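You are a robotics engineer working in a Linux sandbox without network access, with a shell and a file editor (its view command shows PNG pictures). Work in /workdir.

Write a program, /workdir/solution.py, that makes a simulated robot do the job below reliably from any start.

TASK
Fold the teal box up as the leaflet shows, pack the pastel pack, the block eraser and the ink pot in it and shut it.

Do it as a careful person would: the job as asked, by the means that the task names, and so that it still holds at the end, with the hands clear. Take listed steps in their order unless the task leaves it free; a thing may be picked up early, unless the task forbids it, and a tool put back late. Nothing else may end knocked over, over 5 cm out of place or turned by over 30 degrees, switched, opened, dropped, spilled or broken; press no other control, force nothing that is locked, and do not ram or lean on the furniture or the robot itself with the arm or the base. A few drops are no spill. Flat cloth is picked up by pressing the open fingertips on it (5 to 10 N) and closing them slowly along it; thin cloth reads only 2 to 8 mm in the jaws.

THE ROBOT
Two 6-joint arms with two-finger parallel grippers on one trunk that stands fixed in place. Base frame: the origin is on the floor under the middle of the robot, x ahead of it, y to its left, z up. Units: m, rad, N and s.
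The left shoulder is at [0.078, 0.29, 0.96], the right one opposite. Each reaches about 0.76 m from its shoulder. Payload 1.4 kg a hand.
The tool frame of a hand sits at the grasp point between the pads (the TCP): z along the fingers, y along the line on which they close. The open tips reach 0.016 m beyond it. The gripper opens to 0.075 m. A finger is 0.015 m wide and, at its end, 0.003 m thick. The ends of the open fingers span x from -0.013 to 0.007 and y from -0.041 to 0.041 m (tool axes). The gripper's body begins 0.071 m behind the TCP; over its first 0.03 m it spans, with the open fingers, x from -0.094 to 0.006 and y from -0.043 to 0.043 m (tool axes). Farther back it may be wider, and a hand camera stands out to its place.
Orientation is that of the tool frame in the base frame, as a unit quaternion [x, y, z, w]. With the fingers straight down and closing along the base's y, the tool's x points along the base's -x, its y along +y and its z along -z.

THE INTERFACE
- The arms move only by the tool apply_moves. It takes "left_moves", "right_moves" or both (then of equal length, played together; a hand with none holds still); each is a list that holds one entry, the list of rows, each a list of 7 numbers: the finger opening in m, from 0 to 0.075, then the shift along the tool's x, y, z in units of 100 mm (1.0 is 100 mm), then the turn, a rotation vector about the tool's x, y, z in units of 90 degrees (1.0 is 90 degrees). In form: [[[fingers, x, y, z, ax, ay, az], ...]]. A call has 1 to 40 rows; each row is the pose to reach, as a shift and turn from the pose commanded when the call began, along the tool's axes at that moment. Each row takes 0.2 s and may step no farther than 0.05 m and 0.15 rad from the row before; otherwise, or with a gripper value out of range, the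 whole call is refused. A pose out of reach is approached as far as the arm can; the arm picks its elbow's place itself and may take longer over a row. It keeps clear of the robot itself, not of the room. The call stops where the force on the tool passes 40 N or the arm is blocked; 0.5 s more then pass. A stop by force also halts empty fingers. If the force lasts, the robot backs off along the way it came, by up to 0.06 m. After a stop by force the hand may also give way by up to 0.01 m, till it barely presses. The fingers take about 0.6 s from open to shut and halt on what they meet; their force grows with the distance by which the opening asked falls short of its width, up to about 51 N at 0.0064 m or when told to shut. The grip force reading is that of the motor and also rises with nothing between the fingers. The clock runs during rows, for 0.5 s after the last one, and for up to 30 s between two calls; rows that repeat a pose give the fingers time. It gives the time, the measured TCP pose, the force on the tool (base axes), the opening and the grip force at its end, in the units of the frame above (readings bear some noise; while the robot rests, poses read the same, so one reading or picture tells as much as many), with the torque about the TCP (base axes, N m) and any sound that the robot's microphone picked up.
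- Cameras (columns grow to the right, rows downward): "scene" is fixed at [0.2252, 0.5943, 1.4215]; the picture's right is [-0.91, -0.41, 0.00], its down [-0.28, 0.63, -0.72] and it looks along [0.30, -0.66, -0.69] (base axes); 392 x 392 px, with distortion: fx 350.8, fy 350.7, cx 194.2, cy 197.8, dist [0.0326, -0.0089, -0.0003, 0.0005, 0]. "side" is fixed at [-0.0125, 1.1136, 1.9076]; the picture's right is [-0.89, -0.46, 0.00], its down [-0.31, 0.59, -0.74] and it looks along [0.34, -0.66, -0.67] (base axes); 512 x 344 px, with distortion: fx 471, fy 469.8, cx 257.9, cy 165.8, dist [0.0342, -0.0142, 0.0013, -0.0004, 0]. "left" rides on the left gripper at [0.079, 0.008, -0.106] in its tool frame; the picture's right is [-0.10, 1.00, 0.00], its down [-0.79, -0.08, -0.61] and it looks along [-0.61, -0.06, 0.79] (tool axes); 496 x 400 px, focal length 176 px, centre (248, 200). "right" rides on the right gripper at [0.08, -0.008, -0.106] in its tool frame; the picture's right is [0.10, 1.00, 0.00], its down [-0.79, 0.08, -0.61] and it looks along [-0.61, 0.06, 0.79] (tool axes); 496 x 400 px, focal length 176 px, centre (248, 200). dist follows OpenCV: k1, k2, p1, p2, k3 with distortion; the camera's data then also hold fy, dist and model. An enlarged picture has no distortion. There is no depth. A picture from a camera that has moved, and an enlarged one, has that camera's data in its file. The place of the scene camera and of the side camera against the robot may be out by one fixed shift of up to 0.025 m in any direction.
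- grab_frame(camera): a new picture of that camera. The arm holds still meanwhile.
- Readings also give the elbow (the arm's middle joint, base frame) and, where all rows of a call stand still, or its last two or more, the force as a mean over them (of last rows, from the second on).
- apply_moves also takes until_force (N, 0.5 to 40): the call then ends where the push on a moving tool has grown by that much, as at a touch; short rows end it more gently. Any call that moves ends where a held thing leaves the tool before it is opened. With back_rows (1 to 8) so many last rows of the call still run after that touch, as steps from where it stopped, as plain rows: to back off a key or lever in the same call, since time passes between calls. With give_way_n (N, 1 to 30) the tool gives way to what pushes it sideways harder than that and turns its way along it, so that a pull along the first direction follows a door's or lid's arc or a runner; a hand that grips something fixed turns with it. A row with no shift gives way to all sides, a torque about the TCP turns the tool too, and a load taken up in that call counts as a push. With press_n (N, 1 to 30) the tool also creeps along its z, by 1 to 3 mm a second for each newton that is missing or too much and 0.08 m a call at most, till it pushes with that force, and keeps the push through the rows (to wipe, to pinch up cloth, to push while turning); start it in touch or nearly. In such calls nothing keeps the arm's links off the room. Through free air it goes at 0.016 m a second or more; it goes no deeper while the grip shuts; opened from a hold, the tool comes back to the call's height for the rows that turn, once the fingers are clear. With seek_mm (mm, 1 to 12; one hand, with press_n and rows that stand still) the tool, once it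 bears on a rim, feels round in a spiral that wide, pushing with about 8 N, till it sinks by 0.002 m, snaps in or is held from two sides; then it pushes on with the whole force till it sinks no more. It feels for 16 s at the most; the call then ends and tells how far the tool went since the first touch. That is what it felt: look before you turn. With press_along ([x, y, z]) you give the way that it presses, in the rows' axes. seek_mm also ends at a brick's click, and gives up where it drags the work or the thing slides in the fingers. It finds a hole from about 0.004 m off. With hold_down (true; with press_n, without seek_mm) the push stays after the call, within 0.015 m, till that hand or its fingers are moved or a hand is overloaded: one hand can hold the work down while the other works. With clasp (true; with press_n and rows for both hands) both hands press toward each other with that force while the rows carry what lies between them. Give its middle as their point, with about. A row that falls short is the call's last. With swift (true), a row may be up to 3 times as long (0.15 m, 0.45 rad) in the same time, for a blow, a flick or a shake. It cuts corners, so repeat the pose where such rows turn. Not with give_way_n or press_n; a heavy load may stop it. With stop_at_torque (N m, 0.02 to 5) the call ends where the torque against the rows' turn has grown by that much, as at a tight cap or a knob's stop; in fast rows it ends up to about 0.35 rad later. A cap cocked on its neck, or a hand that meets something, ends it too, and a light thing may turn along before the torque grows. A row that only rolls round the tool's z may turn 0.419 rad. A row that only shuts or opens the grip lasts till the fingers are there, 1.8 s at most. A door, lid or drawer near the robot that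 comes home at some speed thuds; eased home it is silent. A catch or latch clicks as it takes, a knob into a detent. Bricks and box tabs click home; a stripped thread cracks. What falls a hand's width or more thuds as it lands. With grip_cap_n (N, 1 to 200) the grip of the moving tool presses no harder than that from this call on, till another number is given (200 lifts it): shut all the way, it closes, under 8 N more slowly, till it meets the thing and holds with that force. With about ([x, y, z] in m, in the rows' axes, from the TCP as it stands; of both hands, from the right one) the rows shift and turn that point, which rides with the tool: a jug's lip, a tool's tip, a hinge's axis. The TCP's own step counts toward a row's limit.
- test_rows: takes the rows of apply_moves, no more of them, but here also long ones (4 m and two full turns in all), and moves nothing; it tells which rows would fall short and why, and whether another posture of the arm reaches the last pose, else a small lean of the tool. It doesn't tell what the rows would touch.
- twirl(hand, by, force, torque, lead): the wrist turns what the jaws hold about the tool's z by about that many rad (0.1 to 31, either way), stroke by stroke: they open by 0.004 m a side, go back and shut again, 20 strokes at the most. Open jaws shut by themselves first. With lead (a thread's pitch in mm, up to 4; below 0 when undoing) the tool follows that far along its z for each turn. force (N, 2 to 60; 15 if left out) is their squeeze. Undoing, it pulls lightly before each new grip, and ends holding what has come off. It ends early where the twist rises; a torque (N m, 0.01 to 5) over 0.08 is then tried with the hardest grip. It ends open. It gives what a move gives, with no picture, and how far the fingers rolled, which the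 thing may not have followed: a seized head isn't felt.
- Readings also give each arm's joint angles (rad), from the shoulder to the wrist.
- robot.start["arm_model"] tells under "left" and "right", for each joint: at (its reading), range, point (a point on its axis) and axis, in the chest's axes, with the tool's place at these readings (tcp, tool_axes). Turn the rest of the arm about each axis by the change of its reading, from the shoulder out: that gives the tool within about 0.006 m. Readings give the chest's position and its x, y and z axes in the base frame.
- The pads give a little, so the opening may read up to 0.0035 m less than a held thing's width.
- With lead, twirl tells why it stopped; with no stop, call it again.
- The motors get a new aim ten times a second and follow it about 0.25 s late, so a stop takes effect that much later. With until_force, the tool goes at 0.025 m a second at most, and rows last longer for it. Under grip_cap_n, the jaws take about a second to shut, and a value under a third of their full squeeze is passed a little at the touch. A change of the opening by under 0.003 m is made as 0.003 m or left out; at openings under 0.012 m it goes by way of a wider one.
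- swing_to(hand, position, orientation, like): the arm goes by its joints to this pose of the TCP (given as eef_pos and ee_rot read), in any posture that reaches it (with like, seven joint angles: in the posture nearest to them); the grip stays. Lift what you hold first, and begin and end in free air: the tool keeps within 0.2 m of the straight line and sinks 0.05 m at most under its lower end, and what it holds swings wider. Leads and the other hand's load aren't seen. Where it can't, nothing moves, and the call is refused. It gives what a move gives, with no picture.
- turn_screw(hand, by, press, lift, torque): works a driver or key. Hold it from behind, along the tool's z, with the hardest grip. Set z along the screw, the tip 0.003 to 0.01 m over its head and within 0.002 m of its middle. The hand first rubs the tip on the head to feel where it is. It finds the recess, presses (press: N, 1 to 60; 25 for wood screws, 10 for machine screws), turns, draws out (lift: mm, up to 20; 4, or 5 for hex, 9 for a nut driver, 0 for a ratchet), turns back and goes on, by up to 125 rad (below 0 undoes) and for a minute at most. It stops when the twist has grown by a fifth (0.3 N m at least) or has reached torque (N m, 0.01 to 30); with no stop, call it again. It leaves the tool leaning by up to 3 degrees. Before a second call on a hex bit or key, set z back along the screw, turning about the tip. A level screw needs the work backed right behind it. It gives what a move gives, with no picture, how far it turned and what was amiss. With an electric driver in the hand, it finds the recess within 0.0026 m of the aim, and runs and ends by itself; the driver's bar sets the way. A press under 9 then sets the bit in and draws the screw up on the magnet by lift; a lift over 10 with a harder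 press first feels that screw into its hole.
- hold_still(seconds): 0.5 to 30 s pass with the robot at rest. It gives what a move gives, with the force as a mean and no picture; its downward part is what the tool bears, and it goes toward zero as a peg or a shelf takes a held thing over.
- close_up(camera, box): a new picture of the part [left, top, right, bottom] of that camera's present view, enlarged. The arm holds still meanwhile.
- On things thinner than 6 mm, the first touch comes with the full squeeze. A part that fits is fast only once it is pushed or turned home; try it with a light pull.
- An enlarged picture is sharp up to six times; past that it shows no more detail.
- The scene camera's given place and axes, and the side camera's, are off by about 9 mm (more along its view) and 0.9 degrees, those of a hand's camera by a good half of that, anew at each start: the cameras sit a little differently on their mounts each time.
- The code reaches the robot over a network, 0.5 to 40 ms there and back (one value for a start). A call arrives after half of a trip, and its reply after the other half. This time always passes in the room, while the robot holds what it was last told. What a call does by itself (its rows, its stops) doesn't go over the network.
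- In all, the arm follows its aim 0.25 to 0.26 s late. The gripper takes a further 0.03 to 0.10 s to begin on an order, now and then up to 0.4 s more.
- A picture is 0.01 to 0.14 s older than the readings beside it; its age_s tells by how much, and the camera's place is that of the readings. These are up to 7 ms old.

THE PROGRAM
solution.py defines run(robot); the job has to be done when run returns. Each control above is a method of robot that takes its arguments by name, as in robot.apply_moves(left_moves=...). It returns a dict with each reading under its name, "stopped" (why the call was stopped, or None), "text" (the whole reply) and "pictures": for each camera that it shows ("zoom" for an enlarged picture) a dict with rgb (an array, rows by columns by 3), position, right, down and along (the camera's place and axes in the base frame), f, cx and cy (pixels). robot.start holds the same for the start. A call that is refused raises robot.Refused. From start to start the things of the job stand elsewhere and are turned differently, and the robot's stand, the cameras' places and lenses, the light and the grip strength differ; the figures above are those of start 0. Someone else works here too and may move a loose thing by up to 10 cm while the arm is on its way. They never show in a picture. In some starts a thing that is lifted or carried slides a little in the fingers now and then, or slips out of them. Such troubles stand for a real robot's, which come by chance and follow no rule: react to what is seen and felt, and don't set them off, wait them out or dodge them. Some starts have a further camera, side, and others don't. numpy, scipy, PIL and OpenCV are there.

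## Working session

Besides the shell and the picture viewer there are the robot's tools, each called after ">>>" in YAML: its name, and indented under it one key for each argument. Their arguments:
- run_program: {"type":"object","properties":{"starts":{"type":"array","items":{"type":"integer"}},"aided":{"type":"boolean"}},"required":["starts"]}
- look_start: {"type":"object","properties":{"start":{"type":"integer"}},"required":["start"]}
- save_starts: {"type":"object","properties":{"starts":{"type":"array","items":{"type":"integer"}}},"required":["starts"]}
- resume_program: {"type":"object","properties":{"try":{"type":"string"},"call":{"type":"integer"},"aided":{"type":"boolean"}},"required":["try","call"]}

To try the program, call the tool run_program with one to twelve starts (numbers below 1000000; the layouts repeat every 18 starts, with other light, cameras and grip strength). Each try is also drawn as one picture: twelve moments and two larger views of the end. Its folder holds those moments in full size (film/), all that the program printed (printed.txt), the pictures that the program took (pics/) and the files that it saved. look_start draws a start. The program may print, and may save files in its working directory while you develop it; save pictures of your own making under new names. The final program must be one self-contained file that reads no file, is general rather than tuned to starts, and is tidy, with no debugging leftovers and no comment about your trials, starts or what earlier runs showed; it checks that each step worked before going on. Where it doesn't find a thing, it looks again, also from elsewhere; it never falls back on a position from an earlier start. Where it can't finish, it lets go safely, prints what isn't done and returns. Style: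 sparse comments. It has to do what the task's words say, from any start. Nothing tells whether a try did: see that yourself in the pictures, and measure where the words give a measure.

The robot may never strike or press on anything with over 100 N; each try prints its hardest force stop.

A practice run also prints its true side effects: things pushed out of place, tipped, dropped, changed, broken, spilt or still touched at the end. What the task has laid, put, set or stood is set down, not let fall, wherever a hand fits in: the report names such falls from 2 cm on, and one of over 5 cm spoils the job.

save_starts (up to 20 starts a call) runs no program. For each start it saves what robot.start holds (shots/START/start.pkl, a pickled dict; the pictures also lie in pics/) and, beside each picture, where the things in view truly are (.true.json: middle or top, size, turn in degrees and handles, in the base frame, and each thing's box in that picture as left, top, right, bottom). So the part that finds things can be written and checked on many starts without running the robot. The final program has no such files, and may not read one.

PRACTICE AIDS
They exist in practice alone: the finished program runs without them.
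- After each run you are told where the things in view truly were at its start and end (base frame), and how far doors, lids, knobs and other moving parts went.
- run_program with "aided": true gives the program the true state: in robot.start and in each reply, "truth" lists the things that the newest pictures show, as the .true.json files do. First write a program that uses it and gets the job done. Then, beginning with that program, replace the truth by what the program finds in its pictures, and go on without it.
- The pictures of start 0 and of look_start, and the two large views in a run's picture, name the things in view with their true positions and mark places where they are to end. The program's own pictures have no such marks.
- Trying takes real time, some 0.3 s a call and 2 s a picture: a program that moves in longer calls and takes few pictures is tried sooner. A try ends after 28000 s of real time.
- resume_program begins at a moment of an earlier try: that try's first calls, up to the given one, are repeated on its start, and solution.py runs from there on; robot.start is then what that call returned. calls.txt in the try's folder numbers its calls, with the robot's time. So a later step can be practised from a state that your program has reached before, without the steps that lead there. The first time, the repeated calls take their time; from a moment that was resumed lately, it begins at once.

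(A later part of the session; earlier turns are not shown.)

```bash
cd /workdir && sed -n 1,400p src/e_job.py
```

```text
# ---------------------------------------------------------------- the job

ROLL = ['front', 'top', 'inner']
# The middle of the crease, the panel's width, and how far to bend it so that it stays about upright.
PANELS = dict(side=(0, 0.1015, 0.0435, 131), wing=(0.162, 0.097, 0.0345, 150))


def first(plans):
    for plan in plans:
        return plan
    raise Trouble('no hand reaches')


def outward(step, low, high):
    return sorted(range(low, high + 1, step), key=abs)


class Hinge:
    """Places round a crease, by angle from the flat panel and radius."""

    def __init__(self, pivot, axis, out):
        self.pivot, self.axis, self.out = pivot, axis, out

    def radial(self, angle):
        return turn(self.axis, angle) @ self.out

    def at(self, angle, radius):
        return self.pivot + radius * self.radial(angle)

    def polar(self, p):
        arm = p - self.pivot
        return wrap(bearing(arm @ self.out, arm @ self.radial(90)) - 90) + 90, norm(np.cross(arm, self.axis))


class Job(Cell):

    def begin(self):
        views = {hand: View(self.robot.start['pictures'][hand.name]) for hand in self.hands.values()}
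        for hand, view in views.items():
            self.calibrate(hand, view)
        left, right = views
        if not self.search(left, views[left]):
            raise Trouble('the blank was not found')
        self.accept(self.fit(right, views[right]))
        self.chart(views)
        for hand, thing in itertools.product(views, self.things):
            self.spot(hand, views[hand], thing)
        for hand in views:
            self.anchor(hand, hand.parked())

    def let_go(self):
        for hand in sorted(self.hands.values(), key=lambda hand: norm(hand.push)):
            if hand.adrift:
                self.anchor(hand, hand.q)
            if norm(hand.aim - hand.parked()) > 0.3:
                self.withdraw(hand, max(hand.opening, 0.012), 0.03)
                hand.park()

    def survey(self):
        """Finds the box anew from high above."""
        self.let_go()
        for s, x, y in (1, 0.3, 0.15), (-1, 0.32, -0.05), (1, 0.4, 0.2):
            hand = self.hands[s]
            hand.go(dict(q=hand.overhead(x, y), gap=0.075))
            found = self.search(hand, self.picture(hand.name))
            hand.park()
            if found:
                return
        raise Trouble('the box was not found')

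    def achieve(self, what, done, step, tries=8):
        """Repeats a step until the box shows that it worked."""
        self.setbacks = 0
        for _ in range(tries):
            if done():
                return
            try:
                step()
            except Trouble as trouble:
                say('!! %s: %s' % (what, trouble))  #D
                self.setbacks += 1
                self.survey()
        if not done():
            raise Trouble('could not ' + what)

    def angle(self, name):
        return self.angles.get(name, 0)

    @property
    def ahead(self):
        """1 where the lid points away from the robot, else -1."""
        return 1 if np.cos(self.state[3]) > 0 else -1

    @property
    def middle(self):
        """Where along a side to work: at its middle, unless that is too near the robot."""
        return self.ahead * np.clip(0.31 - self.state[0], 0, 0.035)

    def facing(self, pitch=0, yaw=0):
        """Fingers down and square to the box, then rolled by yaw and tipped away from the robot by pitch."""
        return turn(V, -pitch * self.ahead) @ turn(UP, yaw + 90 * (1 - self.ahead)) @ DOWN

    def hold(self, hand, spot, away, push, yaw=0):
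        """Presses the box down at a spot with shut fingertips, leaning out of the other hand's way."""
        if norm(hand.push - push) < 1 and norm(hand.at - spot) < 0.015:
            return
        self.hands[-hand.side].park()
        hand.finger = 0
        options = (turn(np.cross(UP, away), 22) @ self.facing(pitch, yaw) for pitch in outward(5, -15, 45))
        R = first(R for R in options if hand.reaches([(spot + 0.025 * UP, R), (spot, R)], margin=0.2))
        hand.go(*hand.route(spot + 0.025 * UP, R, 0))
        hand.settle(0.003)
        self.look(hand)
        hand.go(dict(p=spot, R=R, pace=0.012), dict(push=push * UP), dict(push=push))
        say('hold', hand)  #D

    def pry(self, hand, hinge, thrust=11.5):
        """Bears on a flat panel's edge and lifts it by friction, a few degrees at a time."""
        (angle, edge), force = hinge.polar(hand.at), 3
        to = angle
        for _ in range(9):
            to, before, e = max(to, angle + 11), angle, hinge.radial(angle + 3)
            hand.go(dict(p=hinge.at(to, edge), push=force * np.cross(hinge.axis, e) - thrust * e, rows=3))
            angle, radius = hinge.polar(hand.at)
            say('pry %.0f: %.0f r%.0f F%.1f' % (to, angle, radius * 1e3, force), hand) if D.verbose else 0  #D
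            if abs(radius - edge) > 0.005 or angle > 40:
                return
            force += 1.2 * (angle < before + 4)

    def sweep(self, hand, hinge, radius, course, force):
        """Leads a fingertip round a hinge through these angles, against a panel's face."""
        for to in course:
            for _ in range(4):
                bias, start = hand.catch_up(), hinge.polar(hand.goal[0])[0]
                hand.go(*(dict(p=hinge.at(a, radius), bias=bias, push=force * np.cross(hinge.axis, hinge.radial(a)))
                          for a in np.linspace(start, to, int(abs(to - start) / 4) + 2)[1:]))
                if hinge.polar(hand.at)[0] > to - (2 if to == course[-1] else 7):
                    break

    def fold_up(self, s, part):
        """Lifts a flat side or wing by its edge; once it stands off the table, gets under it and bends it well over."""
        name, out = SIDES[s] + part, s * V
        worker, holder = self.hands[s * self.ahead], self.hands[-s * self.ahead]
        (u, v, width, last), now = PANELS[part], self.angle(name)
        u = u or self.middle
        hinge, radius = Hinge(vec(u, s * v, HALF), s * U, out), width - 0.0105
        if name in self.deepest and now > 60:
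            last = min(self.deepest[name] + 6 + max(0, 0.6 * last - now), last + 18)
        self.hold(holder, vec(u, -s * 0.045, 2 * HALF), -out, 5 * out - 22 * UP)
        worker.finger = worker.side
        places = [hinge.at(*place) for place in ((0, 0.06), (45, 0.085), (150, 0.035), (90, 0.06))]
        options = (turn(hinge.axis, -10 if now < 7 else -20) @ self.facing(pitch) for pitch in outward(3, -15, 48))
        R = first(R for R in options if worker.reaches([(p, R) for p in places], 0.04, 0.2))
        log('lift', name, 'pitch %.0f' % np.degrees(np.arcsin(R[0, 2])))  #D
        if now < 7:
            edge = hinge.at(0, width) - HALF * UP
            worker.go(*worker.route(edge + 0.01 * out + 0.02 * UP, R, 0.04, worker.side))
            worker.settle()
            self.look(worker)
            self.expect(name, 12, 0, 110)
            worker.go(dict(p=edge + 0.008 * out, R=R, pace=0.01), dict(push=-5 * UP, rows=2),
                      dict(p=edge - 0.004 * out, pace=0.004), dict(push=-5 * UP - 11.5 * out, rows=3),
                      dict(push=-11.5 * out))
            say('edge', worker) if D.verbose else 0  #D
            self.pry(worker, hinge)
            worker.go(dict(push=ZERO), dict(EASE, p=edge + 0.007 * out + 0.055 * UP, pace=0.01))
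        else:
            start = max(0, now - 35)
            self.expect(name, 0.58 * last, 0, 115)
            worker.go(*worker.route(hinge.at(0, width + 0.016) + 0.04 * UP, R, 0.04, worker.side),
                      dict(p=hinge.at(start, width + 0.013), push=-2 * UP * (start == 0), pace=0.015),
                      dict(p=hinge.at(start, radius + 0.003), pace=0.006), dict(push=-2.5 * out))
            self.sweep(worker, hinge, radius, [a for a in (35, 75, 110, last - 6, last) if a > start + 15], 2.5)
            say('over', worker)  #D
            self.deepest[name] = last
            self.call('hold_still', seconds=12)
            worker.go(EASE, dict(p=hinge.at(70, 0.06), pace=0.01))
        self.look(holder)

    def grasp(self, name, spot, along, flip, tilt, angles):
        """The pose of fingertips that reach along a panel to a spot on it, one on each face."""
        T = self.blank.frames({**self.angles, **angles})[name]
        y, z = flip * T[:3, 2], T[:3, :3] @ along
        return apply(T, spot), np.c_[np.cross(y, z), y, z] @ turn(V, tilt)

    def straddle(self, hand, pose, gap, depth=0.035):
        """Brings the open fingers over a panel's edge. pose() gives their place from the newest estimate."""
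        hand.go(*hand.route(*backed(pose(), depth), gap))
        hand.settle()
        self.look(hand)
        hand.go(*trail([backed(pose(), depth), pose()], pace=0.012))
        hand.settle()

    def withdraw(self, hand, gap=0.025, depth=0.04):
        hand.go(dict(EASE, gap=gap, grip=None, rows=3), dict(p=backed(hand.goal, depth)[0], pace=0.015), grip_cap_n=200)

    def shift(self, s, x, y, yaw):
        """Takes the box by a raised side and slides it to a place in the base frame."""
        name, hand, u = SIDES[s] + 'side', self.hands[s * self.ahead], self.middle

        def pose(flip, tilt):
            return self.grasp(name, vec(u, s * 0.127, 0), -s * V, flip, tilt, {})

        def moved(p, R):
            T = np.linalg.inv(self.box()) @ self.box(vec(x, y, self.state[2], np.radians(yaw)))
            return apply(T, p) + 0.002 * UP, T[:3, :3] @ R

        self.hands[-hand.side].park()
        hand.finger = 0
        way = first((flip, tilt) for tilt in outward(12, -36, 24) for flip in SIDES if hand.reaches(
            [backed(pose(flip, tilt)), pose(flip, tilt), moved(*pose(flip, tilt))], margin=0.15))
        self.straddle(hand, lambda: pose(*way), 0.03)
        hand.go(dict(gap=0.003, grip=0, rows=3))
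        p, R, _ = hand.place(hand.q, 0)
        hand.go(*trail([moved(p, R)], pace=0.015))
        hand.settle()
        T = self.box() @ frame(*hand.place(hand.q, 0)[1::-1]) @ np.linalg.inv(frame(R, p))
        self.state[[0, 1, 3]] = *T[:2, 3], np.radians(bearing(*T[:2, 0]))
        self.unsettle(0.005, 2)
        if self.angle('front') < 80:
            self.expect(name, self.angle(name), 60, 100)
        self.withdraw(hand)
        self.look(hand)

    def finger_room(self, s, part):
        u, v, width, _ = PANELS[part]
        return lattice(u + self.ahead * vec(-0.01, 0.015, 0.04), [s * (v + width + 0.022)], [0])

    def berth(self, x, y, front, wanted=None):
        """Slides the box near a place where it and the wanted points have room, borne by the table from front on."""
        cloud = self.blank.cloud(self.angles)[::5]
        cloud, half_turn = cloud[cloud[:, 2] < 0.06], 90 * (1 - self.ahead)

        def cost(place):
            T = frame(turn(UP, half_turn + place[2]), vec(*place[:2], 0))
            lack = max(0, 0.012 - self.room(apply(T, cloud)).min()) + max(0, self.edge - place[0] - front)
            lack += 0 if wanted is None else max(0, 0.012 - self.room(apply(T, wanted), 0.025).min())
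            return abs(place - vec(x, y, 0)) @ vec(1, 0.3, 0.0025) + 4 * (place[1] - y) ** 2 + 3 * lack

        def excess():
            return cost(vec(*self.state[:2], wrap(np.degrees(self.state[3]) - half_turn))) - cost(best)

        x += (0, 0.008, -0.01)[self.setbacks % 3]
        best = min(lattice(x + np.arange(-2, 10) / 100, np.arange(2, 20) / 100, (0, -6, 6)), key=cost)
        for _ in range(2):
            if excess() > (0.012 if self.setbacks else 0.02):
                log('berth', mm(best[:2]), best[2], 'cost %.3f excess %.3f' % (cost(best), excess()))  #D
                s = self.ahead if self.angle(SIDES[self.ahead] + 'side') > 60 else -self.ahead
                self.shift(s, *best[:2], half_turn + best[2])

    def fold_ear(self, s, e):
        """One stroke: takes an ear loosely between the fingers and rolls it in."""
        side, name = SIDES[s] + 'side', SIDES[s] + ('front ear' if e < 0 else 'back ear')
        worker, now = self.hands[s * self.ahead], self.angle(name)
        self.hold(self.hands[-s * self.ahead], vec(-0.01, -s * 0.045, 2 * HALF), -s * V, -20 * UP)
        worker.finger = 0

        def pose(angle, slope, flip, tilt):
            depth = 0.126 - 0.004 * (angle - now) / 150
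            spot = vec(e * (0.09 if flip * s * e < 0 else 0.097), s * depth, 0)
            return self.grasp(name, spot, -s * V, flip, tilt, {side: slope, name: angle})

        def start(course, way):
            return pose(now, self.angles[side], *way[1:])[0], pose(course[0], *way)[1]

        def plans():
            for last, tilt in itertools.product((150, 125, 100, 75, 55), (0, -12, 12)):
                for lead, flip in itertools.product((0, 20, 40), SIDES):
                    course, way = np.linspace(now + lead, last, 7), (80, flip, tilt)
                    poses = [backed(start(course, way)), start(course, way)] + [pose(a, *way) for a in course]
                    if last > now * 1.8 + 15 and worker.reaches(poses, margin=0.14):
                        yield course, way

        course, way = first(plans())
        log('plan', name, ints(course[[0, -1]]), way)  #D
        self.straddle(worker, lambda: start(course, way), 0.036)
        self.expect(name, 0.57 * course[-1], 0, 120)
        self.expect(side, 79, 60, 95)
        self.unsettle(0.003, 2)
        worker.go(*trail([pose(course[0], *way)], gap=0.0045, rows=5), *trail((pose(a, *way) for a in course[1:]), pace=0.008))
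        say('rolled', worker)  #D
        self.call('hold_still', seconds=8 if course[-1] > 140 else 1)
        back = np.linspace(course[-1], max(course[0], self.angles[name]), 4)[1:]
        worker.go(*trail((pose(a, *way) for a in back), pace=0.01))
        self.withdraw(worker, 0.02)
        self.look(worker)

    def rock(self, e):
        """Breaks the front (-1) or back (1) crease: tips the box by a side so that the table bends it."""
        name, hinge = 'front' if e < 0 else 'back', vec(e * 0.064, 0, 0)

        def pose(s, tilt, angle=0, slide=0):
            p, R = self.grasp(SIDES[s] + 'side', vec(-0.012, s * 0.121, 0), -s * V, -s, tilt, {})
            tip = turn(V, e * angle)
            return hinge + tip @ (p - hinge) + (slide * U + 0.003 * UP) * angle / 60, tip @ R

        def plans():
            leans = (8, 0) if e < 0 else (-30, -36)
            for last, slide, s, tilt in itertools.product((62, 54, 46), (0, 0.03, 0.06, 0.09), SIDES, leans):
                hand, course = self.hands[s], np.linspace(0, last, 6)
                hand.finger = 0
                if hand.reaches([backed(pose(s, tilt))] + [pose(s, tilt, a, -e * slide) for a in course], margin=0.14):
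                    yield hand, (s, tilt), course, -e * slide

        self.let_go()
        hand, way, course, slide = first(plans())
        log('plan rock', way, course[-1], slide)  #D
        self.straddle(hand, lambda: pose(*way), 0.03)
        hand.go(dict(gap=0.003, grip=0, rows=3))
        stops = trail((pose(*way, a, slide) for a in course), pace=0.01)
        self.expect(name, 0.45 * course[-1], 0, 60)
        self.unsettle(0.005, 2)
        hand.go(*stops[1:])
        say('rocked', hand)  #D
        self.call('hold_still', seconds=5)
        hand.go(*stops[-2::-1])
        self.withdraw(hand)
        self.look(hand)

    def clamp(self):
        """Holds the box by its right side, which then stands upright as a stop for the front wall."""
        hand, push = self.hands[-1], 2.5 * V - 15 * UP

        def pose(tilt):
            return self.grasp('right side', vec(0.012, -0.121, 0), V, 1, tilt, {'right side': 90})

        if norm(hand.push - push) > 1:
            self.hands[1].park()
            hand.finger = 0
            tilt = first(t for t in (0, -10, -20) if hand.reaches([backed(pose(t)), pose(t)], margin=0.14))
            self.straddle(hand, lambda: pose(tilt), 0.045)
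            hand.go(dict(gap=0.003, grip=0, rows=4), dict(push=push))
            self.angles['right side'], self.leeway['right side'] = 90, 6
            self.unsettle(0.003, 1)
            say('clamp', hand)  #D

    def shove(self, hand, points, force, slack=0.004, **more):
        """Leads the working point along a path against a force, and leans harder while it trails."""
        path = np.array([hand.goal[0], *points])
        ways = np.diff(path, axis=0) / (norm(np.diff(path, axis=0))[:, None] + 1e-9)
        bias = hand.catch_up(gain=0.5)
        hand.go(*(dict(p=p, push=force * way, bias=bias, pace=0.008, **more) for p, way in zip(points, ways)))
        for _ in range(3):
            say('  shove', hand) if D.verbose else 0  #D
            if (path[-1] - hand.at) @ ways[-1] < slack:
                return True
            if norm(path[-1] - hand.at) > 0.022:
                raise Trouble('the hand is held back')
            hand.go(dict(bias=hand.catch_up(), push=hand.push + ways[-1]))
        return (path[-1] - hand.at) @ ways[-1] < 2 * slack

    def rim(self, **angles):
        """Where a finger bears on the inner wall's outer face."""
        return apply(self.blank.frames({**self.angles, **angles})['inner'], vec(-0.146, 0.06, -HALF))

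    def push_front(self, finger, gap):
        """Gets one finger of the left hand before the slanting front wall and pushes it upright."""
        hand, R, blade = self.hands[1], turn(U, -16) @ self.facing(0, -90), 0.004 * (finger > 0)
        self.clamp()
        out = turn(V, max(0, sum(map(self.angle, ROLL)) - 90)) @ -U
        hand.go(*hand.route(self.rim() + 0.018 * out + 0.03 * UP, R, gap, finger))
        hand.settle()
        self.look(hand)
        path = [self.rim(front=a) + blade * out for a in np.linspace(self.angle('front'), 90, 6)]
        self.expect('front', 50, 0, 95)
        hand.go(dict(p=path[0] + 0.016 * out, R=R, pace=0.012), dict(p=path[0] + 0.006 * out, pace=0.006))
        self.shove(hand, path[1:], 2.5, gap=0.07 if out[2] > 0.5 else gap)
        return hand

    def raise_front(self):
        hand = self.push_front(-1, 0.06)
        self.call('hold_still', seconds=4)
        hand.go(dict(EASE, p=self.rim(front=55), pace=0.01), dict(p=self.rim(front=55) + 0.03 * UP, pace=0.01))
        self.look(hand)

    def roll_front(self):
        """Rolls the inner wall over the ears with the far finger and pinches it shut, low down so that it slides."""
        hand, done = self.push_front(1, 0), self.angle('top') + self.angle('inner')
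        self.expect('top', 50, 0, 60)
        self.expect('inner', 55, 0, 68)
        for top, inner, force, gap in ((15, 10, 6, 0), (45, 8, 5, 0.04), (80, 8, 4, 0.065), (90, 22, 8, 0.06),
                                       (90, 45, 7, 0.036)):
            if top + inner > min(done, 130):
                self.shove(hand, [self.rim(front=90, top=top, inner=inner) - 0.003 * U], force, gap=gap)
                say('roll %d %d' % (top, inner), hand) if D.verbose else 0  #D
        if hand.at[2] > 0.034:
            raise Trouble('the inner wall does not go down')
        hand.go(dict(EASE, p=vec(-0.041, 0.06, 0.012), gap=0.028, pace=0.004, push=-2 * UP))
        for _ in range(3):
            say('low', hand)  #D
            hand.go(dict(EASE, p=vec(-0.047, 0.06, 0.007), gap=0.02, grip=None, pace=0.004),
                    dict(p=vec(-0.056, 0.06, 0.008), gap=0.0094, grip=0, rows=4), dict(rows=4))
            say('pinch', hand)  #D
            if hand.opening < 0.0115:
                break
        self.lock_front(hand, self.hands[-1])

    def lock_front(self, hand, other):
        """One hand keeps the fold shut, the other presses its tabs into the floor."""
        spot, clicks = vec(-0.061, -0.07, 0.048), self.clicks
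```

```bash
cd /workdir && sed -n 401,770p src/e_job.py
```

```text
        hand.go(dict(push=-3 * UP, rows=4), grip_cap_n=8)
        self.withdraw(other, 0.02, 0.045)
        other.go(dict(p=spot + 0.02 * UP, R=turn(U, 18) @ self.facing(), gap=0, pace=0.02))
        other.settle(0.002)
        other.go(dict(p=spot, pace=0.005), dict(push=-20 * UP), dict(rows=3))
        say('press', other, hand)  #D
        for _ in range(3):
            hand.go(dict(gap=0.014, grip=None, rows=4), dict(gap=0.0094, grip=0, rows=5), grip_cap_n=200)
            say('again', other, hand)  #D
            if self.clicks >= clicks + 2:
                break
        hand.finger = 0
        other.go(EASE, dict(p=spot + 0.03 * UP))
        other.park()
        self.unsettle(0.004, 2)
        self.withdraw(hand, 0.07, 0.09)
        if self.clicks > clicks:
            self.locked()
        self.expect('front', self.angle('front'), 35, 93)
        self.look(hand)
        if self.angle('front') > 83:
            self.locked()

    def locked(self):
        for name in ROLL + [n + part for n in SIDES.values() for part in ('side', 'front ear')]:
            self.angles[name] = 89.3
            self.leeway.pop(name, None)
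            self.unsure.pop(name, None)

    def fold_front(self):
        if self.angle('front') < 20:
            self.berth(0.36, 0.11, -0.115)
            self.rock(-1)
            return
        self.berth(0.36, 0.11, -0.075)
        if sum(map(self.angle, ROLL)) < 42:
            self.raise_front()
        else:
            self.roll_front()

    def pin_down(self):
        self.hold(self.hands[-1], vec(-0.034, -0.058, 2 * HALF), -V, -20 * UP, 90)

    def raise_back(self):
        """Lifts the lid by its left wing, held so lightly that it turns between the fingers."""
        hand, course = self.hands[1], np.linspace(self.angle('back'), 94, 8)

        def pose(angle, pitch):
            T = self.blank.frames({**self.angles, 'back': angle, 'left wing': 90})['left wing']
            return apply(T, vec(0.165, 0.113, 0)), self.facing(pitch)

        def poses(start, end):
            return [pose(*step) for step in zip(course, np.linspace(start, end, 8))]

        self.pin_down()
        hand.finger = 0
        way = first(way for way in itertools.product((5, 15, 25), (56, 50, 44))
                    if hand.reaches([backed(poses(*way)[0])] + poses(*way), margin=0.14))
        log('plan back', way)  #D
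        self.straddle(hand, lambda: poses(*way)[0], 0.036)
        hand.go(dict(gap=0.003, grip=0, rows=6), grip_cap_n=10)
        self.expect('back', 45, 0, 65)
        self.expect('left wing', 92, 75, 110)
        self.unsettle(0.005, 2)
        stops = trail(poses(*way), pace=0.012)
        hand.go(*(dict(stop, push=2 * turn(V, -angle) @ UP) for stop, angle in zip(stops[1:], course[1:])))
        say('raised', hand)  #D
        self.call('hold_still', seconds=12)
        hand.go(*(dict(stop, push=ZERO) for stop, angle in zip(stops[::-1], course[::-1]) if angle > 50))
        self.withdraw(hand, 0.036)
        self.look(hand)

    def fold_flap(self):
        """Takes the flap between the fingers and rolls it in while the lid sinks and the box slides back."""
        hand, now = self.hands[1], self.angle('flap')

        def pose(tilt, back, lid, flap, slide=0):
            depth = 0.233 + 0.006 * np.clip((flap - 90) / 60, 0, 1)
            p, R = self.grasp('flap', vec(depth, 0.015, 0), -U, -1, tilt, dict(back=back, lid=lid, flap=flap))
            return p + slide * U, R

        def start(tilt, lead):
            back, lid = self.angle('back'), self.angle('lid')
            return pose(tilt, back, lid, self.angle('flap'))[0], pose(tilt, back, lid, now + lead)[1]

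        def course(lead, last, slide):
            return np.linspace((self.angle('back'), self.angle('lid'), now + lead, 0), (12, 0, last, slide), 8)

        def plans():
            for lead, last, tilt in itertools.product(range(0, 60, 4), (153, 147), (-12, -25)):
                poses = [backed(start(tilt, lead)), start(tilt, lead)]
                if hand.reaches(poses, margin=0.12):
                    for slide in 0, 0.03, 0.06:
                        if hand.reaches(poses + [pose(tilt, *a) for a in course(lead, last, slide)], margin=0.12):
                            yield tilt, lead, last, slide

        self.hands[-1].park()
        hand.finger = 0
        tilt, lead, last, slide = first(plans())
        log('plan flap', tilt, lead, last, slide)  #D
        self.straddle(hand, lambda: start(tilt, lead), 0.065)
        poses = [pose(tilt, *a) for a in course(lead, last, slide)]
        self.expect('back', 30, 0, 70)
        self.expect('lid', 8, 0, 40)
        self.expect('flap', 0.57 * last, 0, 110)
        say('straddled', hand)  #D
        hand.go(dict(gap=0.004, rows=8, push=-2 * UP))
        say('forked', hand)  #D
        for part in poses[:3], poses[3:6], poses[6:]:
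            hand.go(*trail(part, pace=0.01))
            say('rolled', hand)  #D
        self.call('hold_still', seconds=12)
        hand.go(*trail((pose(tilt, *a, slide) for a in np.linspace((12, 0, last), (30, 0, 0.57 * last), 4)), pace=0.012))
        self.withdraw(hand, 0.03, 0.06)
        self.state[:3] = apply(self.box(), slide * U)
        self.unsettle(0.015, 3)
        self.look(hand)

    def glance(self, hand, thing):
        """Looks for a thing, and at the box too where it shows."""
        view = self.picture(hand.name)
        fit = self.fit(hand, view)
        report(self, hand, view, fit)  #D
        if fit['hits'] > 60 and fit['share'] > 0.7:
            self.accept(fit)
        return self.spot(hand, view, thing)

    def find(self, thing):
        for s, x, y in (-1, 0.33, -0.12), (-1, 0.42, -0.18), (-1, 0.3, 0.07), (1, 0.3, 0.15), (1, 0.42, 0.22):
            hand = self.hands[s]
            self.hands[-s].park()
            hand.go(*hand.leave(), dict(q=hand.overhead(x, y), gap=0.075, grip=None))
            if self.glance(hand, thing):
                return
        raise Trouble(f'the {thing.name} was not found')

    def hindrances(self, thing):
        tops = lattice((-0.5, 0, 0.5), (-0.5, 0, 0.5), [1])
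        points = np.vstack([self.blank.cloud(self.angles), self.blank.surface(self.angles)] + [
            apply(self.lies(other), other.size * tops) for other in self.things if other is not thing and other.pose is not None])
        return points[points[:, 2] > 0.008]

    def carries(self, hand, thing):
        """Ways to lift a thing into its place in the box: the hand's poses and the width gripped."""
        T, points = self.lies(thing), self.hindrances(thing)
        here, there = T[:3, 3] + 0.002 * UP, thing.slot + 0.002 * UP
        corner = vec(there[0], here[1], here[2])
        grips = [(pitch, wrap(bearing(*T[:2, 0]) + 90 * k - 45) + 45, thing.size[1 - k % 2])
                 for pitch in range(0, 36, 4) for k in range(4) if thing.size[1 - k % 2] < 0.06]
        grips.sort(key=lambda g: g[0] + 0.1 * abs(g[1] - 45) + 600 * g[2])
        for need, (pitch, start, width) in itertools.product((0.005, 0), grips):
            pick = here, turn(UP, start) @ self.facing(pitch)
            if spare(points, pick, width + 0.018) < need or not hand.reaches([raised(pick, 0.06), pick], margin=0.14):
                continue
            for end in sorted(range(-30, 140, 15), key=lambda a: abs(a - 75)):
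                stations = (here, start), ((here + corner) / 2, (start + end) / 2), (corner, end), (there, end)
                over = [(p + 0.058 * UP, turn(UP, a) @ self.facing(pitch)) for p, a in stations]
                poses = [pick, *over, (there, over[-1][1])]
                if min(spare(points, pose, width + 0.01) for pose in poses[1:]) > need and hand.reaches(poses, margin=0.14):
                    yield poses, width

    def fetches(self, hand, thing):
        """Ways to slide a thing to a handier place: gripped if it is tall, else under the shut fingertips."""
        here, points, back = self.lies(thing)[:3, 3], self.hindrances(thing), np.linalg.inv(self.box())
        shoulder, tall = apply(back, hand.chain.point[0]), thing.size[2] > 0.025
        places = lattice(np.arange(self.edge + 0.06, 0.55, 0.01), np.arange(-0.3, 0.05, 0.01), [self.state[2]])
        room, places = self.room(places), apply(back, places)
        room = np.minimum(room, norm(places[:, None, :2] - points[::4, :2]).min(1) - 0.02).clip(max=0.055)
        there = places[np.argmax(room - 0.3 * abs(norm((places - shoulder)[:, :2]) - 0.42) - 0.03 * norm(places - here))]
        heading, height = bearing(*(here - shoulder)[:2]), 0.016 if tall else thing.size[2]
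        for pitch, swing, roll in itertools.product(outward(3, -30, 63), (0, -15, 15), [0] if tall else (-90, 90)):
            R = turn(UP, heading + swing) @ self.facing(pitch, roll)
            poses = [(p + height * UP, R) for p in (here, (here + there) / 2, there)]
            if min(spare(points, pose, 0.06 * tall) for pose in poses) > 0.005 and hand.reaches(poses, margin=0.08):
                yield poses, thing.size[0] * tall

    def hover(self, hand, thing):
        """Goes above a thing until a look from there bears the plan out."""
        poses = None
        for _ in range(4):
            if thing.pose is None:
                self.find(thing)
            self.hands[-hand.side].park()
            before, (poses, width) = poses, first(itertools.chain(self.carries(hand, thing), self.fetches(hand, thing)))
            log('plan', thing.name, len(poses), mm([width]), *('%.0f/%.0f' % (bearing(*R[:2, 1]) - 90, np.degrees(np.arccos(-R[2, 2]))) for _, R in (poses[0], poses[-1])))  #D
            if before and norm(poses[0][0] - before[0][0]) < 0.025 and norm(rotvec(poses[0][1].T @ before[0][1])) < 0.5:
                return poses, width
            p, R = poses[0]
            hand.go(*hand.route(p + (hand.above(p, R, 0, None)[0] - p) * 0.4, R, 0.075))
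            hand.settle()
            if not self.glance(hand, thing):
                thing.pose = poses = None
        raise Trouble(f'the {thing.name} was not reached')

    def pack(self, thing):
        """Takes a thing into the box, or at least nearer."""
        hand = self.hands[-1]
        if not any(other.packed for other in self.things):
            self.berth(0.365, 0.1, -0.045, lattice(np.arange(-0.06, 0.2, 0.02), [-0.125], [0]))
        hand.finger = 0
        (pick, *way, put), width = self.hover(hand, thing)
        fetching = len(way) == 1
        gap = 0 if width == 0 else 0.07 if fetching else min(width + 0.022, 0.075)
        hand.go(*trail([raised(pick, thing.size[2] + 0.008 - pick[0][2])], gap=gap, pace=0.012))
        hand.settle(0.002)
        hand.go(*trail([pick], pace=0.008), dict(push=-(4 if width == 0 else 1.5 * (not fetching)) * UP, rows=2))
        thing.pose = None
        if width:
            hand.go(dict(gap=width, grip=0, rows=9), grip_cap_n=8)
        say('took', hand)  #D
        if width == 0 or -0.006 < hand.opening - width < 0.016:
            if fetching:
                hand.go(*trail([*way, put], pace=0.01))
            else:
                hand.go(dict(push=ZERO), *trail(way[:1], pace=0.015), *trail(way[1:], pace=0.025))
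                say('over', hand)  #D
                if hand.opening > width - 0.006:
                    self.look(hand)
                    hand.go(*trail(way[-1:]))
                    hand.settle(0.002)
                    hand.go(*trail([put], pace=0.008), dict(push=-2 * UP, rows=2))
        say('put', hand)  #D
        p, R = hand.goal
        hand.go(dict(gap=gap if fetching else width + 0.012, grip=None, rows=4), grip_cap_n=200)
        hand.go(dict(EASE, p=p + (0.025 if fetching else 0.055) * UP, pace=0.012))
        hand.go(*hand.leave(), dict(gap=0.075))
        self.glance(hand, thing)

    def lid_pose(self, back, lid, least=0):
        """The shut fingers' edge on the lid's corner, so aslant that it keeps the box down; at last their tip on the lid."""
        T = self.blank.frames({'back': back, 'lid': lid})['lid']
        pitch = np.interp(back + lid, (50, 90, 130, 142, 159, 180), (least, 36, 48, 48, 25, 10))
        R = turn(V, -pitch) @ turn(U, -np.interp(lid, (15, 40), (25, 38))) @ self.facing()
        down = R[:, 2] / norm(R[::2, 2])
        down = down if back + lid < 90 + pitch else down[1] * V - T[:3, 0]
        return apply(T, vec(0.2265, 0.013, -HALF)) + 0.028 * down - 0.006 * R[:, 0], R

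    def lower_lid(self):
        """The left hand pulls the lid over until the flap hangs above the front wall; the right one stops the box."""
        hand, helper = self.hands[1], self.hands[-1]
        R, stop = turn(V, -27) @ turn(U, 38) @ self.facing(0, 90), vec(-0.071, -0.028, 0.033)
        back, lid = self.angle('back'), self.angle('lid')

        def pose(total, least=0):
            return self.lid_pose(min(90, total - lid), max(lid, total - 90), least)

        def way(least):
            poses = [pose(total, least) for total in np.linspace(back + lid, max(90, back + lid), 8)]
            behind = poses[0][0] - 0.012 * poses[0][1][:, 0], poses[0][1]
            return [backed(behind, 0.05), behind] + poses

        hand.finger = 0
        hand.park()
        helper.go(*helper.route(stop + vec(-0.008, 0, 0.03), R, 0))
        least = first(p for p in range(0, 30, 3) if hand.reaches(way(p), 0, 0.1))
        hand.go(*hand.route(*way(least)[0], 0))
        hand.settle()
        self.look(helper)
        helper.go(dict(p=stop - 0.006 * U, R=R, pace=0.01), dict(p=stop))
        helper.settle(0.002)
        stops = trail(way(least), pace=0.008)
        self.expect('back', 90, 25, 92)
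        self.expect('lid', 69, 0, 92)
        hand.go(stops[1], dict(stops[2], pace=0.004, push=-U), *stops[3:])
        for p, R in (pose(total) for total in (102, 114, 126) if total > back + lid + 4):
            self.shove(hand, [p], 2, R=R)
            say('lid', hand, helper)  #D
        rest = [pose(total) for total in (138, 148, 155, 159) if total > back + lid]
        hand.go(*trail(rest, pace=0.006, bias=np.zeros(6), push=-1.5 * UP))
        for _ in range(3):
            say('69', hand, helper)  #D
            high = (hand.at - self.lid_pose(90, 69)[0]) @ turn(V, 21)[:, 2]
            if abs(high) < 0.002:
                break
            hand.go(dict(p=hand.goal[0] - high * UP))

    def cage(self, lid, pitch, gap, lift=0):
        """A stop for the right hand: its far finger on the lid, the near one before the flap."""
        R = turn(V, -pitch) @ turn(U, 33) @ self.facing(0, 90)
        spot = apply(self.blank.frames({'back': 90, 'lid': lid})['lid'], vec(0.205, -0.055, -HALF))
        return dict(p=spot - 0.006 * R[:, 0] + lift * UP, R=R, gap=gap, pace=0.005)

    def tuck_flap(self):
        """The right hand takes the lid over and squeezes the flap in, against the left one behind the box."""
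        hand, prop = self.hands[-1], self.hands[1]
        hand.finger, behind = -1, vec(0.0715, -0.04, 0.028)
        p = hand.goal[0]
        hand.go(dict(p=p - 0.01 * U), dict(p=p + vec(-0.012, -0.01, 0.06), pace=0.012), dict(self.cage(69, 20, 0.05, 0.012), pace=0.01))
        hand.settle(0.002)
        say('over', hand)  #D
        hand.go(dict(self.cage(69, 20, 0.05), push=-1.2 * UP))
        p = prop.goal[0]
        prop.go(dict(EASE, p=p + 0.025 * UP, pace=0.008), dict(p=behind + vec(0.012, 0, 0.06), R=turn(U, -35) @ self.facing()),
                dict(p=behind + 0.012 * U, pace=0.015), dict(p=behind, pace=0.004))
        prop.settle(0.002)
        hand.go(dict(bias=hand.catch_up()))
        say('caged', hand, prop)  #D
        hand.go(dict(self.cage(69, 20, 0.036), rows=3))
        self.play({hand: [dict(self.cage(69, 36, 0.025), push=3 * U - 1.5 * UP, rows=6)], prop: [dict(push=-3 * U)]})
        for _ in range(3):
            say('tucked', hand, prop)  #D
            if (hand.goal[0] - hand.at + prop.at - prop.goal[0])[0] < 0.002:
                break
            self.play({hand: [dict(push=hand.push + U)], prop: [dict(push=prop.push - U)]})
        hand.go(dict(self.cage(75, 36, 0.024), push=hand.push - 1.0 * UP, pace=0.004))
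        say('in', hand, prop)  #D
        self.play({hand: [dict(self.cage(78, 12, 0.024), push=-3 * UP, rows=6)], prop: [EASE]})
        say('upright', hand, prop)  #D
        hand.go(dict(self.cage(78, 12, 0.052), rows=3))
        say('open', hand, prop)  #D
        hand.go(self.cage(90, 12, 0.052), dict(push=-5 * UP, rows=3))
        say('press', hand, prop)  #D
        if hand.at[2] < 0.055:
            hand.go(dict(push=-12 * UP, rows=3))
        prop.go(dict(p=behind + 0.012 * U), dict(p=behind + vec(0.02, 0, 0.07)))
        prop.park()
        self.call('hold_still', seconds=15)
        say('held', hand)  #D
        p = hand.goal[0]
        hand.go(dict(EASE, rows=3), dict(p=p + 0.02 * UP, pace=0.004), dict(p=p + vec(-0.02, 0, 0.12), pace=0.012))

    def shut(self):
        self.berth(0.365, 0.1, -0.045)
        self.lower_lid()
        self.tuck_flap()
        self.hands[-1].park()
        self.expect('back', 87, 30, 92)
        self.expect('lid', 90, 30, 95)
        self.unsettle(0.015, 6)
        hand = self.hands[1]
        hand.go(dict(q=hand.overhead(0.3, self.state[1] + 0.1), gap=0.075))
        self.look(hand)

    def fold_side(self, s):
        if self.angle(SIDES[-s] + 'side') > 60:
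            self.berth(0.36 if self.ahead > 0 else 0.43, 0.11, -0.03, self.finger_room(s, 'side'))
        self.fold_up(s, 'side')

    def fold_wing(self, s):
        self.berth(0.312, 0.09, -0.005, self.finger_room(s, 'wing'))
        self.fold_up(s, 'wing')

    def steps(self):
        """What is to be done, how to tell that it is, and a step toward it."""
        def past(name, least):
            return lambda: self.angle(name) > least

        def berthed(step, *place):
            return lambda: (self.berth(*place), step())

        def cramped(s):
            return max(0, 0.005 - self.room(apply(self.box(), self.finger_room(s, 'side')), 0.025).min()), -s * self.ahead

        for s in sorted(SIDES, key=cramped):
            yield f'fold up the {SIDES[s]}side', past(SIDES[s] + 'side', 72), partial(self.fold_side, s)
        yield 'turn the lid away', lambda: self.ahead > 0, self.turn_round
        for s, (e, ear) in itertools.product((-1, 1), ((1, 'back ear'), (-1, 'front ear'))):
            yield (f'fold in the {SIDES[s]}{ear}', past(SIDES[s] + ear, 76),
                   berthed(partial(self.fold_ear, s, e), 0.365, 0.11, -0.03))
        yield 'roll in the front wall', lambda: min(map(self.angle, ROLL)) > 83, self.fold_front
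        for s in SIDES:
            yield f'fold in the {SIDES[s]}wing', past(SIDES[s] + 'wing', 85), partial(self.fold_wing, s)
        yield 'raise the back wall', past('back', 28), berthed(self.raise_back, 0.315, 0.1, -0.045)
        yield 'fold in the flap', past('flap', 60), self.fold_flap
        for thing in sorted(self.things, key=lambda thing: 1 if thing.pose is None else thing.pose[0, 3]):
            yield f'pack the {thing.name}', lambda: thing.packed, partial(self.pack, thing)
        yield 'shut the lid', lambda: min(self.angle('back'), self.angle('lid')) > 80, self.shut

    def turn_round(self):
        raise Trouble('todo')
```

```bash
cd /workdir && cat src/h_dev.py && cat tmp/dry3.py && cat tmp/map2.py tmp/map1.py && cat dev/x7.py && ls dev tmp | head -150
```

```text
import pickle, time
np.set_printoptions(precision=3, suppress=True, linewidth=200)
class D: n = 0; ang = {}; said = {}; things = {}; box = None; t = 0; keep = True; verbose = False; trial = lambda part: {'side': (10, 11), 'wing': (15, 12), 'flap': (0, 18)}[part]
def log(*a):
    with open('log.txt', 'a') as f: print(*a, file=f)
NAMES = {'front wall': 'front', 'wall top': 'top', 'inner wall': 'inner', 'back wall': 'back', 'lid flap': 'flap', 'left lid wing': 'left wing', 'right lid wing': 'right wing'}
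def short(k): return ''.join(w[0] for w in k.split()).upper() if ' ' in k else k
def ints(x): return ','.join('%d' % round(v) for v in x)
def mm(x): return ints(np.array(x) * 1e3)
KNOWN = ('t:', 'left_', 'right_', 'chest', 'left joints', 'right joints', 'truth', 'stops so')
def note(cell, control, r):
    D.n += control != 'start'; D.t = r.get('t', D.t)
    for t in r.get('truth', []):
        n = t['name']; D.things[n] = t
        if n == 'teal box': D.box = t
        elif 'now' in t: D.ang[NAMES.get(n[9:], n[9:])] = t['now']
    if control in ('apply_moves', 'hold_still', 'swing_to'):
        for l in r['text'].split('\n'):
            if l.strip() and not l.startswith(KNOWN): log('   >>', D.n, l[:220])
def changes():
    out = []
    if D.box:
        b = (*D.box['centre'][:2], wrap(D.box['yaw'] + 90), D.box['tilt'])
        o = D.said.get('box')
        if o is None or (abs(np.subtract(b, o)) > [0.0015, 0.0015, 0.5, 0.5]).any(): out.append('box %.3f %.3f %.0f t%.0f' % b); D.said['box'] = b
    for k, a in D.ang.items():
        if abs(a - D.said.get(k, 0)) > 1: out.append('%s %.0f' % (short(k), a)); D.said[k] = a
    return ' '.join(out)
def say(tag, *hands):
    log(D.n, tag, ' '.join('%s@%s e%s f%s g%.0f' % (h.name[0], mm(h.at), mm(h.at - h.goal[0]), ints(h.feel()), h.opening * 1e3) for h in hands), '|', changes())
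def seen(cell, hand, view):
    if D.keep: pickle.dump(dict(state=snapshot(cell), hand=hand.side, rgb=view.rgb, f=view.focal, c=view.centre, truth=dict(D.ang)), open('look_%03d.pkl' % D.n, 'wb'))
def overlay(cell, hand, view, fit, k=2):
    im = cv2.resize(view.rgb[..., ::-1].copy(), None, fx=k, fy=k, interpolation=cv2.INTER_CUBIC)
    _, _, P, W = cell.blank.outline(cell.camera(hand, fit['x']), fit['angles'], view.focal); u, n, off, usable, found = view.edges(P, W, 3)
    for p, a, b, o in zip(u, usable, found, off):
        if abs(p).max() < 2000: cv2.circle(im, tuple(np.round(((p + 0.5) * k - 0.5) * 16).astype(int).tolist()), 20, (0, 255, 255) if b and abs(o) < 1.5 else (0, 0, 255) if a else (255, 0, 255), -1, cv2.LINE_AA, 4)
    return im
def report(cell, hand, view, fit, *more):
    cv2.imwrite('fit_%03d.jpg' % D.n, overlay(cell, hand, view, fit))
    bad = ['%s %.0f(%.0f)' % (short(k), a, D.ang.get(k, np.nan)) for k, a in fit['angles'].items() if not abs(a - D.ang.get(k, -99)) < 2.5]
    log(D.n, 'look', hand.name[0], fit['hits'], '%.2f' % fit['share'], *bad, *more, '|', changes())
def truly(thing):
    t = D.things.get(thing.name)
    if not t or not D.box: return None
    a = D.box['yaw'] + 90
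    return np.r_[(turn(UP, -a) @ (np.array(t['centre']) - D.box['centre']))[:2], t['yaw'] - a, t['centre'][2] - 0.74, t.get('tilt', 0)]
def spotted(cell, hand, view, thing, match, pose):
    out = ''
    if pose is not None:
        T = np.linalg.inv(cell.box()) @ pose; t = truly(thing)
        out = mm(T[:2, 3]) + ',%.0f' % bearing(*T[:2, 0])
        if t is not None: out += ' err %s,%.0f' % (mm(T[:2, 3] - t[:2]), wrap(bearing(*T[:2, 0]) - t[2], 90 if thing.name == 'ink pot' else 180)) + (' TILT %.0f' % t[4] if t[4] > 3 else '')
    if D.keep: pickle.dump(dict(state=snapshot(cell), hand=hand.side, rgb=view.rgb, f=view.focal, c=view.centre, truth=truly(thing), name=thing.name), open('spot_%03d.pkl' % D.n, 'wb'))
    log(D.n, 'spot', hand.name[0], thing.name.split()[1], '%.2f' % match, out)
def snapshot(cell):
    return dict(cell={k: v for k, v in vars(cell).items() if k not in ('robot', 'hands', 'blank', 'things')}, things=[(t.pose, t.packed) for t in cell.things], hands={s: {k: v for k, v in vars(h).items() if k != 'cell'} | {'chain': vars(h.chain)} for s, h in cell.hands.items()}, D=dict(n=D.n, ang=D.ang))
def mark(cell, tag):
    pickle.dump(snapshot(cell), open('state_%s.pkl' % tag, 'wb')); log('MARK', tag, D.n, 't%.0f' % D.t, {short(k): round(v) for k, v in D.ang.items() if abs(v) > 1})
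def restore(cls, robot, d):
    cell = cls(type('R', (), dict(start=pickle.load(open('/workdir/shots/0/start.pkl', 'rb'))))); vars(cell).update(d['cell']); cell.robot, cell.hands = robot, {}
    for t, p in zip(cell.things, d.get('things', [])): t.pose, t.packed = p
    for s, v in d['hands'].items():
        h = cell.hands[s] = Hand.__new__(Hand); vars(h).update(v); h.cell = cell; h.chain = Chain.__new__(Chain); vars(h.chain).update(v['chain'])
    for h in cell.hands.values(): h.looked_from = np.resize(np.r_[h.looked_from, ZERO], 9)
    D.n = d['D']['n']; D.ang = dict(d['D']['ang'])
    return cell
def load(cls, robot, *paths):
    ds = [pickle.load(open('/workdir/runs/' + p, 'rb')) for p in paths]
    ds = [d.get('state', d) for d in ds]
    d = min(ds, key=lambda d: norm(d['hands'][1]['tool'][:3, 3] - robot.start['left_eef_pos']) + norm(d['hands'][-1]['tool'][:3, 3] - robot.start['right_eef_pos']))
    cell = restore(cls, robot, d); note(cell, 'start', robot.start); return cell
def guarded(main):
    def run(robot):
        try: main(robot)
        except Trouble as e: log('TROUBLE', e, D.n, changes())
        except Exception:
            import traceback; log(traceback.format_exc()[-900:])
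    return run
from dry import *
S.spotted = lambda *a: None
class Full(Dry):
    def glance(self, hand, thing):
        if thing.pose is None:
            if getattr(thing, 'seen', False):
                p, R = hand.goal; T = frame(turn(UP, bearing(*R[:2, 1])), p * [1, 1, 0]); thing.packed = abs(p[1]) < 0.09 and abs(p[0]) < 0.06
                thing.pose = T if thing.packed else self.box() @ T
            else:
                t = self.th[thing.name]; thing.pose = frame(turn(UP, t['yaw']), vec(*t['centre'][:2], self.state[2]))
        thing.seen = True
        return True
    def call(self, control, **a):
        self.clicks += 1
        return Dry.call(self, control, **a)
    def look(self, hand):
        for k in self.unsure:
            if k == 'front' and self.angles['inner' if 'inner' in self.angles else k] == 89.3: self.angles[k] = 89.3
            if k == 'back' and self.angles[k] == 45: self.angles[k] = 38
            if 'ear' in k: self.angles[k] = max(self.angles[k], self.was.get(k, 0) + 25); self.was[k] = self.angles[k]
        self.unsure = {}
    def survey(self): raise Stop()
class Stop(Exception): pass
S.say = lambda *a: a[0].startswith('!!') and print('   ', a[0])
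for s in eval(sys.argv[1]):
    j = get(s); j.__class__ = Full; j.th = truth(s); j.was = {}
    for h in j.hands.values(): j.anchor(h, h.parked())
    print('== %d edge %.3f' % (s, j.edge)); t0 = time.time()
    for what, done, step in j.steps():
        out = []; j.low = j.keep = 1
        S.log = lambda *a: out.append(' '.join(map(str, a[1:] if a[0] != 'berth' else a)).replace('right ', '').replace('left ', '').replace('front ear', '').replace('back ear', ''))
        try: j.achieve(what, done, step)
        except (Stop, Trouble) as e: print('  FAIL', what, e, out); break
        if out and (len(sys.argv) > 2 or 'pack' in what) or j.low < 0.008 or j.keep < 0.003: print('  ', what[-14:], '%d/%d' % (min(99, j.low * 1e3), min(99, j.keep * 1e3)), '; '.join(dict.fromkeys(out)))
from map1 import *
B = pickle.load(open('begun.pkl', 'rb'))
def get(s):
    r = R(); r.start = pickle.load(open(f'/workdir/shots/{s}/start.pkl', 'rb'))
    return restore(Job, r, pickle.loads(pickle.dumps(B[s])))
def truth(s):
    th = {}
    for f in glob.glob(f'/workdir/shots/{s}/pics/*.true.json'):
        for t in json.load(open(f))['things']: th.setdefault(t['name'], t)
    return th
if __name__ == '__main__':
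    xs, ys = np.arange(0.85, 0.1, -0.003), np.arange(0.6, -0.35, -0.003)
    G = np.stack([*np.meshgrid(xs, ys, indexing='ij'), np.full((len(xs), len(ys)), 0.74)], -1)
    tiles = []
    for s in range(18):
        j = get(s); im = np.zeros((*G.shape[:2], 3), 'u1'); 
        for side, h in j.hands.items():
            v = View(j.robot.start['pictures'][h.name])
            P = apply(j.camera(h) @ np.linalg.inv(j.box()), G); at = v.pixel(P).astype('f4')
            w = cv2.remap(v.rgb, at[..., 0], at[..., 1], cv2.INTER_LINEAR)
            ok = (w.max(2) > 75) & (P[..., 2] > 0.02) & ((im.max(2) == 0) | (G[..., 1] < j.state[1]))
            im[ok] = w[ok]
        im = im[..., ::-1].copy()
        for x in np.arange(0.2, 0.81, 0.1):
            for y in np.arange(-0.3, 0.55, 0.1): cv2.circle(im, (int((0.6 - y) / 0.003), int((0.85 - x) / 0.003)), 3 if abs(y) < 0.01 else 1, (255, 0, 0), -1)
        cv2.putText(im, str(s), (3, 18), 0, 0.7, (255, 255, 255), 2); tiles.append(im)
    cv2.imwrite('m.png', np.vstack([np.hstack(tiles[i:i + 6]) for i in (0, 6, 12)]))
import sys, pickle, json, glob
sys.path.insert(0, '/workdir')
import solution as S
from solution import *
S.log = lambda *a: None
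S.report = S.spotted = lambda *a: None
class R: pass
def start(s):
    r = R(); r.start = pickle.load(open(f'/workdir/shots/{s}/start.pkl', 'rb'))
    j = Job(r); j.anchor = lambda *a: None
    j.begin(); del j.anchor; return j
if __name__ == '__main__':
    out = {}
    for s in range(18):
        j = start(s); out[s] = snapshot(j); print(s, j.state[:4])
    pickle.dump(out, open('/workdir/tmp/begun.pkl', 'wb'))
def main(robot):
    j = load(Job, robot, '051_start0/look_322.pkl')
    j.tuck_flap()
    j.let_go()
    j.call('hold_still', seconds=10)
    mark(j, 'shut')
dev:
b.sh
e1.py
e10.py
e11.py
e12.py
e13.py
e14.py
e15.py
e16.py
e17.py
e2.py
e3.py
e4.py
e5.py
e6.py
e7.py
e8.py
e9.py
lib0.py
lib1.py
lib2.py
lib3.py
mont.py
old_fold_flap.py
p2.py
p3.py
prim.py
show.sh
vis.py
x1.py
x2.py
x3.py
x4.py
x5.py
x6.py
x7.py

tmp:
a.png
all_left.png
all_right.png
all_scene.png
all_side.png
b.png
begun.pkl
c1.py
cal.pkl
col.py
d1.txt
d2.txt
dry.py
dry2.py
dry3.py
ear.py
ear2.py
kin.py
m.png
map1.py
map2.py
map3.py
o
ov.py
p1.py
p10.py
p11.py
p12.py
p2.py
p3.py
p4.py
p5.py
p6.py
p7.py
p8.py
p9.py
prof.py
refit.py
refit2.py
refit3.py
src_bak_053
t1.py
t2.py
tab.py
tab2.py
top.py
v1.py
v2.py
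v3.py
v4.py
v5.py
v6.py
```

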